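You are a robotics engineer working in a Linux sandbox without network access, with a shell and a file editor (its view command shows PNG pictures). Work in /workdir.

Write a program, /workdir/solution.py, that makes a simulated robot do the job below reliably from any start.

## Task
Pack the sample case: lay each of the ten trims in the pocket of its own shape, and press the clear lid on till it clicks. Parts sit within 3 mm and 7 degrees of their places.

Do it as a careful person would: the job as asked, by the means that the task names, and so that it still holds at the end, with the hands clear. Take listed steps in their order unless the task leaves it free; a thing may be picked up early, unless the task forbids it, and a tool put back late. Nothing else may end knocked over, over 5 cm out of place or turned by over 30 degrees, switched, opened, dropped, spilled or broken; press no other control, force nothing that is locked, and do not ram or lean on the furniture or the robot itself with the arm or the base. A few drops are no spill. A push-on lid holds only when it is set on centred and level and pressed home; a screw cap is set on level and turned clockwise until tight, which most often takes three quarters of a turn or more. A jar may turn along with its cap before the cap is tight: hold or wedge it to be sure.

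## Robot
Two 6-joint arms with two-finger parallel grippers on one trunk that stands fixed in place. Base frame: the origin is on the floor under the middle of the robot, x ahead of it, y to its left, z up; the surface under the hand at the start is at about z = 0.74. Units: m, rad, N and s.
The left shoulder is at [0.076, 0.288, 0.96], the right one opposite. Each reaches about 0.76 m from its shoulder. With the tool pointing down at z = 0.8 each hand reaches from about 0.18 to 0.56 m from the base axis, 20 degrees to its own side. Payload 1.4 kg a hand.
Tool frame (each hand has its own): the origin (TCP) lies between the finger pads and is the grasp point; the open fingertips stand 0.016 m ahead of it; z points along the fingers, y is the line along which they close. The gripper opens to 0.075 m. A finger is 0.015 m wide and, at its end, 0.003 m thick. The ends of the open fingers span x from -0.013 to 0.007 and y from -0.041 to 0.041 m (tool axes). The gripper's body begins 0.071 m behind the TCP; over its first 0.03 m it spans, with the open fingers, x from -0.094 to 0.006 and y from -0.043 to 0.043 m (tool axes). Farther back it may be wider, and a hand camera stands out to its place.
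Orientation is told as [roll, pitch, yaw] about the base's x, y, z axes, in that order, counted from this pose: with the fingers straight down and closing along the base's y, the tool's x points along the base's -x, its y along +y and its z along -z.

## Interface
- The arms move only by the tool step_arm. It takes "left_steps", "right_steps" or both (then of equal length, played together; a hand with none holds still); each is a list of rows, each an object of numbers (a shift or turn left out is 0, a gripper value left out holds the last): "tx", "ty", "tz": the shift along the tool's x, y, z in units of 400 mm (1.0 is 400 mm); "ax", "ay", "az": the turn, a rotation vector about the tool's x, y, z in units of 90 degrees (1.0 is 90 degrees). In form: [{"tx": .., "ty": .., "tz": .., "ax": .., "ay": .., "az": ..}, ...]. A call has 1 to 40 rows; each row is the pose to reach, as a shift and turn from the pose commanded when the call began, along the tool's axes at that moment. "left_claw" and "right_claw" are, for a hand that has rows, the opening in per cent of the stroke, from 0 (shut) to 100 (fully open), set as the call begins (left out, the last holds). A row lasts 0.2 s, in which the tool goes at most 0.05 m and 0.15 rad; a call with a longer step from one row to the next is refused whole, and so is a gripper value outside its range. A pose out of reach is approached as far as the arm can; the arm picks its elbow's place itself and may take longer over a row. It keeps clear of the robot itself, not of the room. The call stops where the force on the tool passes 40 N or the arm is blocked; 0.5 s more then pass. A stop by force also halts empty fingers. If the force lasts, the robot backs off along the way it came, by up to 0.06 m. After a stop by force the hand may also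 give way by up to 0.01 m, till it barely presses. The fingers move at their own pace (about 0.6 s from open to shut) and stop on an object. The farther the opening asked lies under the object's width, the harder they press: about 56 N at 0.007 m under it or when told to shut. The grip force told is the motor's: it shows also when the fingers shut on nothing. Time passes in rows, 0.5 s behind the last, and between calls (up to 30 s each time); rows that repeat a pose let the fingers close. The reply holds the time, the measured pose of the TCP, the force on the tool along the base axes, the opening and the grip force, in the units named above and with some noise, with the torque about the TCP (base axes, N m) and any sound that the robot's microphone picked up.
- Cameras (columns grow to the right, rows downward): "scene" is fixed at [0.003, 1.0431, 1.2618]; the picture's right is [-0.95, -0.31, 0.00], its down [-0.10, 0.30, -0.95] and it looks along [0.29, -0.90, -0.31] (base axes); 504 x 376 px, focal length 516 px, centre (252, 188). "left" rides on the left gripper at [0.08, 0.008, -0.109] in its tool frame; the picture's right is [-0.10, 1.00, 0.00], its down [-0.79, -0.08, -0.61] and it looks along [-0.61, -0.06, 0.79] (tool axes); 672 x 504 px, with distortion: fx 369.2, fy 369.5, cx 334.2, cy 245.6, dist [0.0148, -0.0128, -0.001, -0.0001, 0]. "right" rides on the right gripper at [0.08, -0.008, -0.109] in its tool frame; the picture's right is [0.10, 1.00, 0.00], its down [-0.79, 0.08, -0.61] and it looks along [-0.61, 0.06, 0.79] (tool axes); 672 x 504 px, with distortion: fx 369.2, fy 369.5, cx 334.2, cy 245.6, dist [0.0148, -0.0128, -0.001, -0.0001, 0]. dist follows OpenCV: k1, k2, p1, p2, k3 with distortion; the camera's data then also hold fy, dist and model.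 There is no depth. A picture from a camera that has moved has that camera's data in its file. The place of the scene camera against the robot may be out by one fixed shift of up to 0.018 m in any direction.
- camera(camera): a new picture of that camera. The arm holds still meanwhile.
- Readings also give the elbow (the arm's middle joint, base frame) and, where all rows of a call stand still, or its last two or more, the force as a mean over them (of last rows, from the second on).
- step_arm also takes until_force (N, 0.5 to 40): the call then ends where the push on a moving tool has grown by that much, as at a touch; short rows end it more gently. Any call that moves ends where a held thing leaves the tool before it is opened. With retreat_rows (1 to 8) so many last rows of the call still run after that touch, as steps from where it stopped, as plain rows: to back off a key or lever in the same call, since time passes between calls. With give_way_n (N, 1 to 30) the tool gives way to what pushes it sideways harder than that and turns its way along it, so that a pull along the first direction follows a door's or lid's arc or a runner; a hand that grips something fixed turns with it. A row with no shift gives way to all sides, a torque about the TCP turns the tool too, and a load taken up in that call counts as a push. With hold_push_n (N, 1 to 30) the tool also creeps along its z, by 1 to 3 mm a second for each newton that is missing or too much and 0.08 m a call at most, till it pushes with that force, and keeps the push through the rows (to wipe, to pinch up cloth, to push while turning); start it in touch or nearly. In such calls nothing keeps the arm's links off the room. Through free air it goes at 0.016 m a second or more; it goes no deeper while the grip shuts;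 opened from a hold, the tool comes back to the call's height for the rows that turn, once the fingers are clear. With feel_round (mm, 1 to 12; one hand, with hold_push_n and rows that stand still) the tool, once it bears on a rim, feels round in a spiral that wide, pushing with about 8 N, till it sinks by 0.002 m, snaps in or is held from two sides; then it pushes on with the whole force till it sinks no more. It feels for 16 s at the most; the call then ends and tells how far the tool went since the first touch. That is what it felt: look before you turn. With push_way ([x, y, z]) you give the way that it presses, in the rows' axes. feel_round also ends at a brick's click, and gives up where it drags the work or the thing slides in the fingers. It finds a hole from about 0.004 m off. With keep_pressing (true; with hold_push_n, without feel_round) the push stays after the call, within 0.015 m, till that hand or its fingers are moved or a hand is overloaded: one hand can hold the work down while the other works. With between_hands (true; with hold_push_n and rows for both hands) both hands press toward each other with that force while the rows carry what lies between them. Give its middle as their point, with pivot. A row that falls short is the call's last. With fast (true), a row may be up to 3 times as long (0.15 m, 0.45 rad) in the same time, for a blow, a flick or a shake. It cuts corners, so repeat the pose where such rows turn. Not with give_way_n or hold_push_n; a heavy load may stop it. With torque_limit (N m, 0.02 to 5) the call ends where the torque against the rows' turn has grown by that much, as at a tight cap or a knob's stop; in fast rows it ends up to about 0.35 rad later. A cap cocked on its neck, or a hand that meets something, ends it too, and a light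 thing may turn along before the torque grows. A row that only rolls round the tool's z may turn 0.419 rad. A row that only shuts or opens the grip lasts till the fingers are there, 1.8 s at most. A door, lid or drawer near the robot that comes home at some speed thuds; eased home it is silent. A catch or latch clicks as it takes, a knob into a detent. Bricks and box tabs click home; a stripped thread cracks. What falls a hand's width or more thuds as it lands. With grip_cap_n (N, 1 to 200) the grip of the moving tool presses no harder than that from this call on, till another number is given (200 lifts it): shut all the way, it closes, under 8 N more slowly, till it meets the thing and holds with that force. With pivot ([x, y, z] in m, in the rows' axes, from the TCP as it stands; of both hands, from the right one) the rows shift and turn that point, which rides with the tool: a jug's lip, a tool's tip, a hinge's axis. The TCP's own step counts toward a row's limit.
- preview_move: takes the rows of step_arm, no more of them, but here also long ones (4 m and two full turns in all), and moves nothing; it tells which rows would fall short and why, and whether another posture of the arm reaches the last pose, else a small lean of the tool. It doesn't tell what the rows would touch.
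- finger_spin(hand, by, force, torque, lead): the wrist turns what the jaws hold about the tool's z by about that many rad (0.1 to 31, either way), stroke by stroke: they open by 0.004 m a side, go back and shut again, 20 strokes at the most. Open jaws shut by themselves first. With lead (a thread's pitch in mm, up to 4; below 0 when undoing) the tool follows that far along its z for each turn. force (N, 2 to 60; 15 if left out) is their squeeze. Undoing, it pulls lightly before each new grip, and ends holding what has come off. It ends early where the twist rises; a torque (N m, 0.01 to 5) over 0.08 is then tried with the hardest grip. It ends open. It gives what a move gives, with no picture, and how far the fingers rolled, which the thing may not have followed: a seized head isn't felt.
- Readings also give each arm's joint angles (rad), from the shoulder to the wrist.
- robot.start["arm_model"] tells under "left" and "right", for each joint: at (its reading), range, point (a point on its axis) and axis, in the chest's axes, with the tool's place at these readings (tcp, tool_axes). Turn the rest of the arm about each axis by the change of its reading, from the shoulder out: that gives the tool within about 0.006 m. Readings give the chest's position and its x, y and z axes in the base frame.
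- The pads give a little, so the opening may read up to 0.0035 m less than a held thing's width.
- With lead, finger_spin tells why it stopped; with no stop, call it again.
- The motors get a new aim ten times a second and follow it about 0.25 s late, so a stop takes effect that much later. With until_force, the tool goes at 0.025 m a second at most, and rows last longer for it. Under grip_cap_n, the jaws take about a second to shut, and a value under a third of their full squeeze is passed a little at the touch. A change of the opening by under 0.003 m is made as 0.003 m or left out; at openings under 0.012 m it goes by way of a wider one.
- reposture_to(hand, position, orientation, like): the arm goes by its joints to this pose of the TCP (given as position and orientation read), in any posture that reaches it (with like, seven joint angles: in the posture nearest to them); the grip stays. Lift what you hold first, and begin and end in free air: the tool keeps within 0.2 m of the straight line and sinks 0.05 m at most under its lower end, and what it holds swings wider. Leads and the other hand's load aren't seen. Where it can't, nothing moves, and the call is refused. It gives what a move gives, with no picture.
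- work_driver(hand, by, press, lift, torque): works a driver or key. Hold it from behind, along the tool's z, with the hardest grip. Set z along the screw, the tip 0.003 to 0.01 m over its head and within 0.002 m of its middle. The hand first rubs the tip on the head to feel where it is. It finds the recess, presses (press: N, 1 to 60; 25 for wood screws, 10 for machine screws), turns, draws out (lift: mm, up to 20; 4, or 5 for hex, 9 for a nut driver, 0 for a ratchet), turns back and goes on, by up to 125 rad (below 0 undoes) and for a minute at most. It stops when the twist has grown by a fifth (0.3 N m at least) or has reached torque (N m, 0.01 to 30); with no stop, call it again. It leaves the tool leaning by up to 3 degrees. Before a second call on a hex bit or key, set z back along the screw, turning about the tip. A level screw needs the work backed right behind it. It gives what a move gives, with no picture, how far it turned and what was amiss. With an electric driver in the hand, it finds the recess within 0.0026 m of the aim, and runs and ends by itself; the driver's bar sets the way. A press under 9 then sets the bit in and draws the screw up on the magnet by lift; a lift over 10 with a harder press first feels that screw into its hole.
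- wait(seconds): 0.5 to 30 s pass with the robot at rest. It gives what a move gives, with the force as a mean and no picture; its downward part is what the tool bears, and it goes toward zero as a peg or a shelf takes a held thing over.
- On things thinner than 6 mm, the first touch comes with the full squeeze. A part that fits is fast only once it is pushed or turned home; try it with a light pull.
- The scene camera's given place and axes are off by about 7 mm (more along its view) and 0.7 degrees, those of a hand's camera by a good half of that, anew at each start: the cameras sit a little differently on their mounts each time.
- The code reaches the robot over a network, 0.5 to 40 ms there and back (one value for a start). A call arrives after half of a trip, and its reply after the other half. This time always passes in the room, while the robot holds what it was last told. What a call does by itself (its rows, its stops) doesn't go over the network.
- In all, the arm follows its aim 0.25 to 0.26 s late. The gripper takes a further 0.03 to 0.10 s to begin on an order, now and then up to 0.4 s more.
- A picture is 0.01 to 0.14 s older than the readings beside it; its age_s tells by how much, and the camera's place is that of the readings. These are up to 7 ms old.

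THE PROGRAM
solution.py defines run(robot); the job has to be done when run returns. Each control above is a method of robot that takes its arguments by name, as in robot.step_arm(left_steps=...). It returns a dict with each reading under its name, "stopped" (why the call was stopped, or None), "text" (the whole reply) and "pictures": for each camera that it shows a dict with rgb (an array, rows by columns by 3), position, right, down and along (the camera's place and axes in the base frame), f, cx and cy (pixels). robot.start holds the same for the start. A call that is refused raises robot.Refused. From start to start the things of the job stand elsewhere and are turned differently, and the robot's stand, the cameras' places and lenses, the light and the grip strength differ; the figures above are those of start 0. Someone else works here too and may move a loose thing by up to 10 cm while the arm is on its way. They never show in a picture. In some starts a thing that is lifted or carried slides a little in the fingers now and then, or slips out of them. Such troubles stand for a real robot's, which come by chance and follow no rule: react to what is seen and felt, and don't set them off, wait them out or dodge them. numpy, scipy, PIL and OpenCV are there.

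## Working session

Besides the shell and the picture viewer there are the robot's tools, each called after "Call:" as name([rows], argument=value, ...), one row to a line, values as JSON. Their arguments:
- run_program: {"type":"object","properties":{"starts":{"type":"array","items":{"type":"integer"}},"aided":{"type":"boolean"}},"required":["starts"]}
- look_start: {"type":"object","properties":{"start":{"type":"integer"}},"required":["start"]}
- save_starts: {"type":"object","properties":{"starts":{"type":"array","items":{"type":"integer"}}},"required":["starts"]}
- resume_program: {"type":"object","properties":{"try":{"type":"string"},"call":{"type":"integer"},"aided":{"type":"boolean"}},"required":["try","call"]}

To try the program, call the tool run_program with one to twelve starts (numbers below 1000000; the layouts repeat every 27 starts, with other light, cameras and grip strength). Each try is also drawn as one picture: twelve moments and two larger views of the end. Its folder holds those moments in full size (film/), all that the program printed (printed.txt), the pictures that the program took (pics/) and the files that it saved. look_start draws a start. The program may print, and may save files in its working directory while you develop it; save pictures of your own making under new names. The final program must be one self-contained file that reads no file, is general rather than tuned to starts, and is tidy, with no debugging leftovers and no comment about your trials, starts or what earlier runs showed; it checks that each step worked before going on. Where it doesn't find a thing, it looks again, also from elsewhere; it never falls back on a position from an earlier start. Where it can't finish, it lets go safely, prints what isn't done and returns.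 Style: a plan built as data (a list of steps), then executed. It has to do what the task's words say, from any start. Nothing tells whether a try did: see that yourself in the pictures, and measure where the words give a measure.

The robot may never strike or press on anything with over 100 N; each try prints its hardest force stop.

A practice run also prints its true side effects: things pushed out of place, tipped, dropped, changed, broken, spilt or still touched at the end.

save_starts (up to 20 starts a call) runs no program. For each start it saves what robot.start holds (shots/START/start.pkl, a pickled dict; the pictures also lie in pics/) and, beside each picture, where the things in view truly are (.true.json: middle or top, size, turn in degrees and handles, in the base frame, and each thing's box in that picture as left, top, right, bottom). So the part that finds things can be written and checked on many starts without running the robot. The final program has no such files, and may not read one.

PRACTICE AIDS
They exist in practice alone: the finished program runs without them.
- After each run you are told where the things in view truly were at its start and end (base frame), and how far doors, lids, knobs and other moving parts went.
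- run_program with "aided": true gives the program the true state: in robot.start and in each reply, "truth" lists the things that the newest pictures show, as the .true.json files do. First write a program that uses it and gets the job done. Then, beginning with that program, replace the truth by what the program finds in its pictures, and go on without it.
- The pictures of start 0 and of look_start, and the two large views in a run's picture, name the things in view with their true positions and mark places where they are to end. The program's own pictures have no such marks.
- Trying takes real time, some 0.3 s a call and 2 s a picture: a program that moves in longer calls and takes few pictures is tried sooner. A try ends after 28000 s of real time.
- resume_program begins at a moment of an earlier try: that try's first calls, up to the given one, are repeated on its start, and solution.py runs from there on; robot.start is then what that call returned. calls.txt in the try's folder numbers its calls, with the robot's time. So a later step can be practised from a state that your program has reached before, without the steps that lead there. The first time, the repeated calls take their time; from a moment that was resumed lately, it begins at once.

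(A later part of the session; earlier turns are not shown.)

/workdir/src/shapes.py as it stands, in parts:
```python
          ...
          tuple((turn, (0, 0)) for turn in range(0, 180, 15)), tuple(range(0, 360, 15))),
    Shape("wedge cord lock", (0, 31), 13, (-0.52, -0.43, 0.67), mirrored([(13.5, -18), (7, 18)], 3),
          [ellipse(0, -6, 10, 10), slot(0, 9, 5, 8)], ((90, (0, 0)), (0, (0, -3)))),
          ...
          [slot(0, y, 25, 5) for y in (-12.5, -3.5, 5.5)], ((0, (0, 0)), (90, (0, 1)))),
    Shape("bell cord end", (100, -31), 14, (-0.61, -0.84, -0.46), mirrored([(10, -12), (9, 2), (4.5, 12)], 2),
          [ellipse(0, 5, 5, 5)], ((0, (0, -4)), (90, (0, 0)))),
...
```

```bash
cd /workdir; for s in 7 11 24 3 16 22; do echo "== $s"; grep RESULT runs/019_start$s/dbg.txt | sed 's/^[0-9]*s \(c[0-9]* p[0-9]*\) RESULT/\1/; s/strap //; s/ cord lock//; s/ ring//; s/ cord end//; s/ lock//; s/tilt 0 0//; s/lean //; s/along/al/; s/across/ac/' | cut -c1-110; done
```

```text
== 7
c105 p28 lid 85 stopped in row 13 (left hand): the force on the tool passed its limit at 40 N (the readings ar
c129 p32 round 40 roll 0 dir 175 r 0.6428 al 45 ac 0 yaw 3 
c135 p34 slider -60 the strap slider is not where it was
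c160 p38 half-round 40 roll 105 dir 150 r 0.5606 al 37 ac 2 yaw -2 
c181 p43 oval 40 roll 35 dir 59 r 0.5326 al 40 ac -2 yaw 0 
c189 p44 hook -85 the lid is not where it was
c209 p47 buckle 46 roll 60 dir 98 r 0.5304 al 22 ac 5 yaw 9 
c229 p50 wedge 40 roll -105 dir 73 r 0.4829 al 38 ac -1 yaw 2 
c244 p53 round 40 roll 0 dir 151 r 0.5962 al 40 ac -5 yaw -6 
c259 p56 slider 46 roll 0 dir 89 r 0.657 al 38 ac -1 yaw -4 
c280 p60 half-round 46 roll -60 dir 127 r 0.5227 al 41 ac -5 yaw -10 
c297 p63 oval 40 roll 105 dir 110 r 0.4958 al 40 ac 3 yaw -8 
c317 p66 hook 46 roll 35 dir 173 r 0.53 al 45 ac 3 yaw 12 
c335 p69 buckle 46 roll -85 dir 89 r 0.5075 al 19 ac -3 yaw -1 
c353 p72 wedge 40 roll 60 dir 174 r 0.458 al 38 ac -2 yaw 2 
c368 p75 round 46 roll -35 dir 152 r 0.5581 al 41 ac -4 yaw -5 
c383 p78 slider 46 roll 0 dir 68 r 0.6205 al 46 ac -8 yaw 3 
c404 p82 oval 40 roll -60 dir 41 r 0.4572 al 41 ac -1 yaw -10 
== 11
c106 p29 bell 51 roll -105 dir 71 r 0.7263 al 38 ac 0 yaw -3 
c123 p32 slider 46 roll -60 dir 40 r 0.6903 al 35 ac -6 yaw -22 
c147 p39 ladder 105 the ladder lock is not where it was
c164 p42 hook 46 roll 35 dir 12 r 0.5565 al 1 ac 1 yaw 0 
c184 p45 buckle 46 roll -85 dir 29 r 0.5007 al 24 ac 11 yaw -246 tilt 0 90
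c278 p70 round 40 roll -105 dir 153 r 0.4888 al 39 ac 0 yaw 0 
c300 p73 oval 40 roll -35 dir 124 r 0.4516 al 43 ac 2 yaw 1 
c315 p76 bell 46 roll 85 dir 79 r 0.6891 al 34 ac 2 yaw 4 
c335 p79 hook 46 roll 0 dir 37 r 0.5548 al -1 ac -1 yaw 0 
c350 p82 round 40 roll -60 dir 130 r 0.4529 al 41 ac -8 yaw 0 
c370 p85 bell 40 roll 105 dir 100 r 0.6618 al 33 ac 4 yaw -9 
c390 p88 hook 46 roll 35 dir 37 r 0.5547 al 2 ac -1 yaw 1 
== 24
c98 p27 lid 46 roll 85 dir 155 r 0.6552 al 3 ac 0 yaw 0 
c122 p30 hook 46 roll 105 dir -139 r 0.7161 al 45 ac 6 yaw 16 
c142 p33 slider 46 roll 35 dir 59 r 0.6413 al 42 ac -2 yaw 6 
c163 p37 ladder 40 roll -35 dir 166 r 0.5414 al 42 ac 1 yaw -1 
c178 p40 wedge 40 roll 0 dir 46 r 0.4787 al 36 ac -1 yaw 0 
c196 p43 half-round 40 roll -60 dir 116 r 0.4573 al 33 ac 0 yaw -6 
c213 p46 lid 46 roll 105 dir 155 r 0.6495 al 3 ac -1 yaw 0 
c233 p49 hook 46 roll 35 dir -154 r 0.6703 al 3 ac -1 yaw 1 
c251 p52 slider 46 roll -85 dir 53 r 0.5964 al 42 ac -7 yaw -11 
c279 p57 ladder 46 roll -105 dir 115 r 0.5042 al 43 ac 0 yaw 3 
c294 p60 wedge 40 roll -60 dir 50 r 0.4554 al 38 ac -2 yaw -3 
c312 p63 half-round 40 roll 0 dir 124 r 0.438 al 43 ac -11 yaw -8 
c334 p66 hook 40 roll -60 dir -155 r 0.6684 al 48 ac -1 yaw 13 
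c356 p69 slider 40 roll 105 dir 63 r 0.5567 al 36 ac 3 yaw -2 
c378 p72 ladder 40 roll -85 dir 89 r 0.4664 al 38 ac -3 yaw -2 
== 3
c106 p29 lid 46 roll 85 dir 147 r 0.7111 al 5 ac 0 yaw 0 
c121 p32 slider 46 roll 0 dir 172 r 0.6299 al 15 ac -1 yaw -2 
c139 p35 hook 46 roll -35 dir -64 r 0.5823 al 31 ac 1 yaw -1 
c148 p37 buckle 85 the lid is not where it was
c165 p40 half-round 46 roll 0 dir -12 r 0.5017 al 48 ac -7 yaw 6 
c186 p44 ladder 40 roll -60 dir -38 r 0.4675 al 42 ac 3 yaw 1 
c204 p47 bell 40 roll 35 dir -70 r 0.4656 al 39 ac -2 yaw -2 
c219 p50 slider 46 roll -85 dir -6 r 0.6159 al 28 ac -4 yaw -10 
c243 p55 hook 46 roll -35 dir -61 r 0.5545 al 33 ac 0 yaw -9 
c261 p58 buckle 46 roll 85 dir -38 r 0.5197 al 5 ac 1 yaw 0 
c276 p61 slider 46 roll 0 dir 4 r 0.5872 al 4 ac -3 yaw -6 
c294 p64 hook 40 roll -60 dir -75 r 0.5254 al 45 ac 5 yaw -6 
c314 p67 buckle 40 roll 105 dir -13 r 0.5158 al 40 ac 2 yaw -2 
== 16
c97 p28 lid 0 the oval is not where it was
c121 p31 ladder 51 roll -60 dir -96 r 0.7001 al 38 ac -3 yaw 4 
c126 p32 slider 105 the strap slider is not where it was
c150 p37 buckle 46 roll 35 dir 112 r 0.4874 al 18 ac -1 yaw 8 
c168 p41 lid 40 roll 0 dir 120 r 0.4786 al 25 ac 0 yaw 0 
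c182 p42 ladder -60 the hand does not get over the ladder lock
c201 p45 ladder 46 roll 105 dir -47 r 0.6709 al 38 ac 8 yaw 0 
== 22
c109 p29 lid 40 roll 0 dir 162 r 0.5086 al 34 ac 2 yaw 0 
c126 p32 round 46 roll -60 dir -171 r 0.6892 al 41 ac -3 yaw 0 
c148 p35 slider 46 roll 105 dir 86 r 0.6762 al 38 ac 2 yaw -1 
c169 p39 wedge 40 roll 35 dir 1 r 0.663 al 38 ac 6 yaw 8 
c184 p42 ladder 40 roll 0 dir 104 r 0.6035 al 47 ac 0 yaw 10 
c205 p46 half-round 46 roll -60 dir -172 r 0.508 al 42 ac -3 yaw 4 
c225 p50 oval 40 roll 35 dir 7 r 0.4572 al 40 ac 4 yaw 1 
c245 p53 round 40 roll -85 dir -171 r 0.6472 al 39 ac -2 yaw 5 
c267 p56 slider 46 roll 60 dir 88 r 0.6398 al 38 ac 3 yaw 0 
c294 p62 wedge 46 roll -35 dir -58 r 0.6326 al 38 ac -6 yaw 4 
c309 p65 round 40 roll 85 dir -120 r 0.6079 al 38 ac 1 yaw -1 
c329 p68 slider 46 roll 0 dir 88 r 0.6019 al 41 ac -1 yaw -4 
c353 p73 wedge 46 roll -60 dir -12 r 0.5953 al 40 ac -2 yaw 1 
```

```bash
cd /workdir && ls -la src dev && wc -l src/*.py && cat dev/build.sh
```

```text
dev:
total 228
drwxr-xr-x  2 agent agent 4096 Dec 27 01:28 .
drwxr-xr-x 11 agent agent 4096 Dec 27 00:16 ..
-rw-r--r--  1 agent agent 4861 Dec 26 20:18 ba.py
-rw-r--r--  1 agent agent 1491 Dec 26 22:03 bev.py
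-rw-r--r--  1 agent agent 1270 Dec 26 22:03 bev2.py
-rw-r--r--  1 agent agent 2198 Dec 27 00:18 bh.py
-rw-r--r--  1 agent agent 1536 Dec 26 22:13 body.py
-rw-r--r--  1 agent agent 1379 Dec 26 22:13 body2.py
-rw-r--r--  1 agent agent 2922 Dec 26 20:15 boot.py
-rwxr-xr-x  1 agent agent  210 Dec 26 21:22 build.sh
-rw-r--r--  1 agent agent 3060 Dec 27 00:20 common.py
-rw-r--r--  1 agent agent  843 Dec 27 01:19 desync.py
-rw-r--r--  1 agent agent 1325 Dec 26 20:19 dims.py
-rw-r--r--  1 agent agent 3513 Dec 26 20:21 dims2.py
-rw-r--r--  1 agent agent 1323 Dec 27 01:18 drum.py
-rw-r--r--  1 agent agent 1173 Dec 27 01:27 end.py
-rw-r--r--  1 agent agent 1157 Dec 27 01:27 far.py
-rw-r--r--  1 agent agent 1660 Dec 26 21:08 far2.py
-rw-r--r--  1 agent agent 1054 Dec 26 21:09 far3.py
-rw-r--r--  1 agent agent 2548 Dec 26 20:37 fing.py
-rw-r--r--  1 agent agent 2132 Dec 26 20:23 fitsh.py
-rw-r--r--  1 agent agent 1065 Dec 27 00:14 gam.py
-rw-r--r--  1 agent agent 2400 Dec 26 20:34 kincal.py
-rw-r--r--  1 agent agent  516 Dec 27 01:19 lags.py
-rw-r--r--  1 agent agent 1194 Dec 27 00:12 land.py
-rw-r--r--  1 agent agent 1806 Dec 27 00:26 lay.py
-rw-r--r--  1 agent agent  783 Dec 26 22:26 lay2.py
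-rw-r--r--  1 agent agent 1762 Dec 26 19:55 layouts.py
-rw-r--r--  1 agent agent 1625 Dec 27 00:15 mkbench.py
-rw-r--r--  1 agent agent  629 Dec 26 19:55 mont.py
-rw-r--r--  1 agent agent 1139 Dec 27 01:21 moved.py
-rw-r--r--  1 agent agent 1193 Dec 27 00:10 ov.py
-rw-r--r--  1 agent agent  652 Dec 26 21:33 pics.py
-rw-r--r--  1 agent agent 1032 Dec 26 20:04 plot.py
-rw-r--r--  1 agent agent 1422 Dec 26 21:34 rec.py
-rw-r--r--  1 agent agent  599 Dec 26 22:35 rel.py
-rw-r--r--  1 agent agent  780 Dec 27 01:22 rel2.py
-rw-r--r--  1 agent agent 1080 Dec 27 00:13 shape.py
-rw-r--r--  1 agent agent 1074 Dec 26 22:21 stiff.py
-rw-r--r--  1 agent agent  182 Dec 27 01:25 sub.py
-rw-r--r--  1 agent agent  893 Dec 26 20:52 surv.py
-rw-r--r--  1 agent agent  807 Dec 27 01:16 surv2.py
-rw-r--r--  1 agent agent 1342 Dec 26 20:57 t.py
-rw-r--r--  1 agent agent 2666 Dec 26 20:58 t2.py
-rw-r--r--  1 agent agent 1360 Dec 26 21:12 t3.py
-rw-r--r--  1 agent agent  856 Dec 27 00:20 t4.py
-rw-r--r--  1 agent agent  549 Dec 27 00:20 t5.py
-rw-r--r--  1 agent agent  509 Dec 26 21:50 t6.py
-rw-r--r--  1 agent agent  714 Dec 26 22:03 t7.py
-rw-r--r--  1 agent agent  423 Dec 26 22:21 t8.py
-rw-r--r--  1 agent agent 1027 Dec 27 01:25 t9.py
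-rw-r--r--  1 agent agent 1079 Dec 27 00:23 tints.py
-rw-r--r--  1 agent agent 2046 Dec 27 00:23 tri.py
-rw-r--r--  1 agent agent 1533 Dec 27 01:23 watch.py
-rw-r--r--  1 agent agent 1646 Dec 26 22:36 wood.py
-rw-r--r--  1 agent agent 2129 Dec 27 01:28 x_drag.py

src:
total 136
drwxr-xr-x  2 agent agent  4096 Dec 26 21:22 .
drwxr-xr-x 11 agent agent  4096 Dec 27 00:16 ..
-rw-r--r--  1 agent agent  8390 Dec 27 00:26 arm.py
-rw-r--r--  1 agent agent  5922 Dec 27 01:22 bench.py
-rw-r--r--  1 agent agent  3455 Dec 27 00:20 calib.py
-rw-r--r--  1 agent agent  2221 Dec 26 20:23 exp_base.py
-rw-r--r--  1 agent agent  7942 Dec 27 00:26 find.py
-rw-r--r--  1 agent agent  4872 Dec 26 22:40 geom.py
-rw-r--r--  1 agent agent 29684 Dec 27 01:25 job.py
-rw-r--r--  1 agent agent 10462 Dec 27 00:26 models.py
-rw-r--r--  1 agent agent  5230 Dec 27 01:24 motion.py
-rw-r--r--  1 agent agent 11047 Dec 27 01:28 plan.py
-rw-r--r--  1 agent agent  4258 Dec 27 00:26 shapes.py
-rw-r--r--  1 agent agent  8668 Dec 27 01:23 view.py
   178 src/arm.py
   111 src/bench.py
    69 src/calib.py
    49 src/exp_base.py
   158 src/find.py
   170 src/geom.py
   597 src/job.py
   225 src/models.py
    93 src/motion.py
   222 src/plan.py
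    85 src/shapes.py
   173 src/view.py
  2130 total
#!/bin/sh
cd /workdir/src
cat geom.py shapes.py view.py models.py find.py arm.py calib.py bench.py plan.py motion.py job.py "$@" ../dev/rec.py > ../solution.py
python -m py_compile ../solution.py && echo built
```

```bash
cd /workdir && cat src/plan.py
```

```text
# ------------------------------------------------------------------- planning

RELAY_COST, DRAG_COST = 2.5, 2.0
LEANS = np.radians([0, 10, 20, 28, 35, 41, 46, 51, 56, 61, -12, -24, -36])
PAD = np.array([(x, 0, z) for z in np.arange(15.5, -25, -0.5)
                for x in np.arange(6, np.interp(-z, -FINGER[:, 0], FINGER[:, 1]), -0.5)]) / 1000


@dataclass(eq=False)
class Hold:
    """One way of holding a part."""
    arm: Arm
    grip: Grip
    lean: float
    tool: np.ndarray        # in the part's frame
    cost: float


@dataclass
class Move:
    """Take a part with a hold and set it down at a place; a seat is a place in the case's frame."""
    hold: Hold
    cost: float
    place: np.ndarray = None
    seat: np.ndarray = None


def holds_of(part, arms):
    holds = []
    for lean in LEANS:
        R = tool_pose(0, 0, 0, 0, lean)
        pad = apply(R, PAD)
        low = pad[:, 2].min()
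        for grip in part.grips:
            touch = np.array([pad[pad[:, 2] < low + part.height - grip.middle[2], 0].mean(), 0, low])
            for quarter in (-0.5, 0.5):
                tool = flat(*grip.middle, grip.turn + quarter * math.pi) @ shift(*-touch) @ R
                holds += [Hold(arm, grip, lean, tool, 2 * lean ** 2 + grip.cost) for arm in arms]
    return holds


def clear_of_robot(side, P):
    """Whether the hand's points keep off the robot's plinth and out of the other arm's parking place."""
    gap = np.maximum(P[:, ::2] - PLINTH, 0)
    return np.linalg.norm(gap, axis=1).min() > 0.02 and (P[:, 1] * SIDE[side]).min() > -0.3


def pose_cost(arm, tool, opening, terrain):
    """What it costs to land the hand at a pose; infinite where it is out of reach or would hit something."""
    links = arm.links(tool)
    if links is None:
        return math.inf
    hand = hand_surface(opening)
    P = apply(tool, hand)
    P[:, 2] -= 0.045 * np.maximum(-hand[:, 2], 0)
    known, unknown, near, _ = terrain.depths(P)
    if known > 0.0005 or unknown > 0.012 or not clear_of_robot(arm.side, P):
        return math.inf
    room = np.minimum(links - JOINT_LOW, JOINT_HIGH - links)
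    return (300 * max(unknown, 0) + 30 * np.clip(near, 0, 0.02) + 4 * max(0.9 - links[2] - FORE_ANGLE, 0) ** 2
            + 8 * np.sum(np.maximum(0.25 - room, 0) ** 2) + 0.3 * links[4] ** 2)


def can_reach(arm, tool, opening, margin=JOINT_MARGIN):
    """The joint readings for a pose, if the hand keeps clear of the robot both as it is and as it is read."""
    q = arm.solve(tool, margin)
    if q is not None and all(clear_of_robot(arm.side, apply(T, hand_surface(opening))) for T in (tool, forward(arm.side, q))):
        return q
    return None


def can_land(arm, tool, opening):
    return all(can_reach(arm, shift(z=rise) @ tool, opening) is not None for rise in (0, 0.025, 0.05))


class Planner:
    """Finds the next move for one part."""

    def __init__(self, bench, arms, part, failed=()):
        self.bench, self.arms, self.part, self.failed = bench, arms, part, failed
        self.terrain = Terrain(bench, [part])
        self.holds = [self.marked(hold) for hold in holds_of(part, arms)]
        self.finals = self.final_moves()

    def marked(self, hold):
        """A hold that is like one that has failed costs more."""
        hold.cost += sum(other.arm is hold.arm and apart(other.tool, hold.tool, 1.0) < 0.2 for other in self.failed)
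        return hold

    def final_moves(self):
        moves = []
        for hold, seat in itertools.product(self.holds, self.part.seats):
            if abs(hold.lean) < 0.65 and hold.grip.firm:
                tool = shift(z=0.002) @ self.bench.case @ seat @ hold.tool
                cost = pose_cost(hold.arm, tool, hold.grip.release, self.terrain)
                if cost < math.inf and can_land(hold.arm, tool, hold.grip.opening):
                    moves.append(Move(hold, 2 * (cost + hold.cost), seat=seat))
        return sorted(moves, key=lambda move: move.cost)

    def takes(self, place):
        """The holds that can take the part from a place, with their costs, the cheapest first."""
        costs = [(hold.cost + pose_cost(hold.arm, place @ hold.tool, hold.grip.opening, self.terrain), hold)
                 for hold in self.holds]
        return [(cost, hold) for cost, hold in sorted(costs, key=lambda pair: pair[0])
                if cost < math.inf and can_land(hold.arm, place @ hold.tool, hold.grip.opening)]

    def direct(self, place, limit=math.inf):
        """The cheapest move from a place straight to the seat, if one costs less than the limit."""
        best, tried = None, set()
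        for move in self.finals:
            if move.cost >= limit:
                break
            hold = move.hold
            if hold not in tried:
                tried.add(hold)
                cost = move.cost + pose_cost(hold.arm, place @ hold.tool, hold.grip.opening, self.terrain)
                if cost < limit and can_land(hold.arm, place @ hold.tool, hold.grip.opening):
                    best, limit = Move(hold, cost, seat=move.seat), cost
        return best

    def bare_terrain(self):
        bench = copy.copy(self.bench)
        bench.loose = {part: place for part, place in bench.loose.items() if part is not self.part}
        return Terrain(bench)

    def free_places(self, count):
        """Places spread over the bare table where the part would lie clear of everything."""
        bench, body = self.bench, self.part.body
        terrain, layer = self.bare_terrain(), 2 if self.part is LID else 3
        draws = np.random.default_rng(0).uniform((0.2, -0.35, -math.pi), (0.72, 0.35, math.pi), (20 * count, 3))
        places = (flat(x, y, TABLE, yaw) for x, y, yaw in draws if bench.on_table((x, y)))
        return itertools.islice((place for place in places if terrain.depths(apply(place, body))[layer] < 0.002), count)

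    def onward(self, stop, limit):
        move = self.direct(stop, limit - RELAY_COST)
        return move.cost + RELAY_COST if move else math.inf

    def relay(self, place, takes, onward, limit=math.inf):
        """The cheapest move to a free place; onward(place, limit) tells the cost of what follows from there."""
        takes, best = takes[:16], None
        for stop in self.free_places(500) if takes else ():
            way = 2 * np.linalg.norm((stop - place)[:2, 3])
            for cost, hold in takes:
                if cost + way >= limit:
                    break
                cost += way + pose_cost(hold.arm, stop @ hold.tool, hold.grip.opening, self.terrain)
                if cost < limit and can_land(hold.arm, stop @ hold.tool, hold.grip.opening):
                    cost += onward(stop, limit - cost)
                    if cost < limit:
                        best, limit = Move(hold, cost, place=stop), cost
                    break
        return best

    def presses(self, place, arm, way, leans=(20, 32, 40, 46, 51), rolls=(0, -60, 60, -85, 85, -105, 105)):
        """Ways of setting the shut fingertips on the part so as to pull it in a direction."""
        part, own = self.part, way @ place[:3, :3]
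        if part is LID:
            spot = own * np.min((part.PLATE.max(0) / 1000 - 0.022) / np.maximum(np.abs(own[:2]), 1e-6)) + UP * part.TOP
        else:
            spot = part.centre + UP * part.height
            spot -= own * 0.35 * np.max((spot - part.rim) @ own)
        x, y, _ = spot = apply(place, spot)
        radial = math.atan2(y - BASE_Y * SIDE[arm.side], x - BASE_X)
        for lean, roll in itertools.product(np.radians(leans), np.radians(rolls)):
            R = tool_pose(0, 0, 0, radial, lean) @ pose(rz(roll))
            tip = apply(R, (0, 0, TIP_AHEAD))
            tip[2] = apply(R, TIPS)[:, 2].min()
            yield self.marked(Hold(arm, None, lean, inv(place) @ shift(*spot - tip) @ R, lean ** 2))

    def drag(self, place, limit=math.inf):
        """The cheapest way to pull the part along the table to where it can be taken."""
        terrain, best = self.bare_terrain(), None
        for arm, turn in itertools.product(self.arms, np.radians([0, -25, 25, -50, 50, -75, 75])):
            way = rz(math.atan2(BASE_Y * SIDE[arm.side] - place[1, 3], BASE_X - place[0, 3]) + turn)[:, 0]
            holds = [(hold.cost + pose_cost(arm, place @ hold.tool, 0.0, terrain), hold) for hold in self.presses(place, arm, way)]
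            holds = [(cost, hold) for cost, hold in sorted(holds, key=lambda pair: pair[0])
                     if cost < limit and can_land(arm, place @ hold.tool, 0.0)][:10]
            for step in range(1, 16):
                stop = shift(*way * 0.01 * step) @ place
                holds = [(cost, hold) for cost, hold in holds if arm.solve(stop @ hold.tool) is not None
                         and pose_cost(arm, stop @ hold.tool, 0.0, terrain) < math.inf]
                if not holds or terrain.depths(apply(stop, self.part.body))[2 if step > 1 else 0] > 0.002:
                    break
                cost, hold = holds[0]
                cost += 0.03 * step + 0.3 * turn ** 2
                if step % 3 == 0 and cost < limit:
                    cost += min([take for take, _ in self.takes(stop)] + [math.inf])
                    if cost < limit:
                        best, limit = Move(hold, cost, place=stop), cost
        return best

    def next_move(self, place):
        """Straight to the seat if that goes well; else by way of a place from which it does."""
        move = self.direct(place)
        if not move or move.cost > RELAY_COST:
            move = self.relay(place, self.takes(place), self.onward, move.cost if move else math.inf) or move
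        effort = move.hold.cost + pose_cost(move.hold.arm, place @ move.hold.tool, move.hold.grip.opening,
                                            self.terrain) if move else math.inf
        if effort > DRAG_COST and place[2, 3] < TABLE + 0.005:
            move = self.drag(place, effort - DRAG_COST / 4) or move
        return move

    def put_back(self, hold, place):
        """A move that lays the part, which is in the hand over a place, somewhere on the table."""
        return self.relay(place, [(0.0, hold)], lambda stop, limit: min(self.onward(stop, limit), 10.0))

    def make_room(self, place, others):
        """A move that takes the part out of the hands' way to some other places."""
        lanes = []
        for other in others:
            base = (BASE_X, math.copysign(BASE_Y, other[1, 3]))
            heading = math.atan2(base[1] - other[1, 3], base[0] - other[0, 3])
            lanes.append(apply(flat(*other[:3, 3], heading), grid((0.07, 0, 0), (0.11, 0.06), 0.01).reshape(-1, 3)))
        lanes, half = np.vstack(lanes), np.abs(self.part.rim).max(0)[:2]

        def onward(stop, limit):
            blocked = np.all(np.abs(apply(inv(stop), lanes)[:, :2]) < half, 1).mean()
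            move = self.direct(stop, limit - 100 * blocked)
            return move.cost + 100 * blocked if move else math.inf

        return self.relay(place, self.takes(place), onward, onward(place, math.inf) - 1)
```

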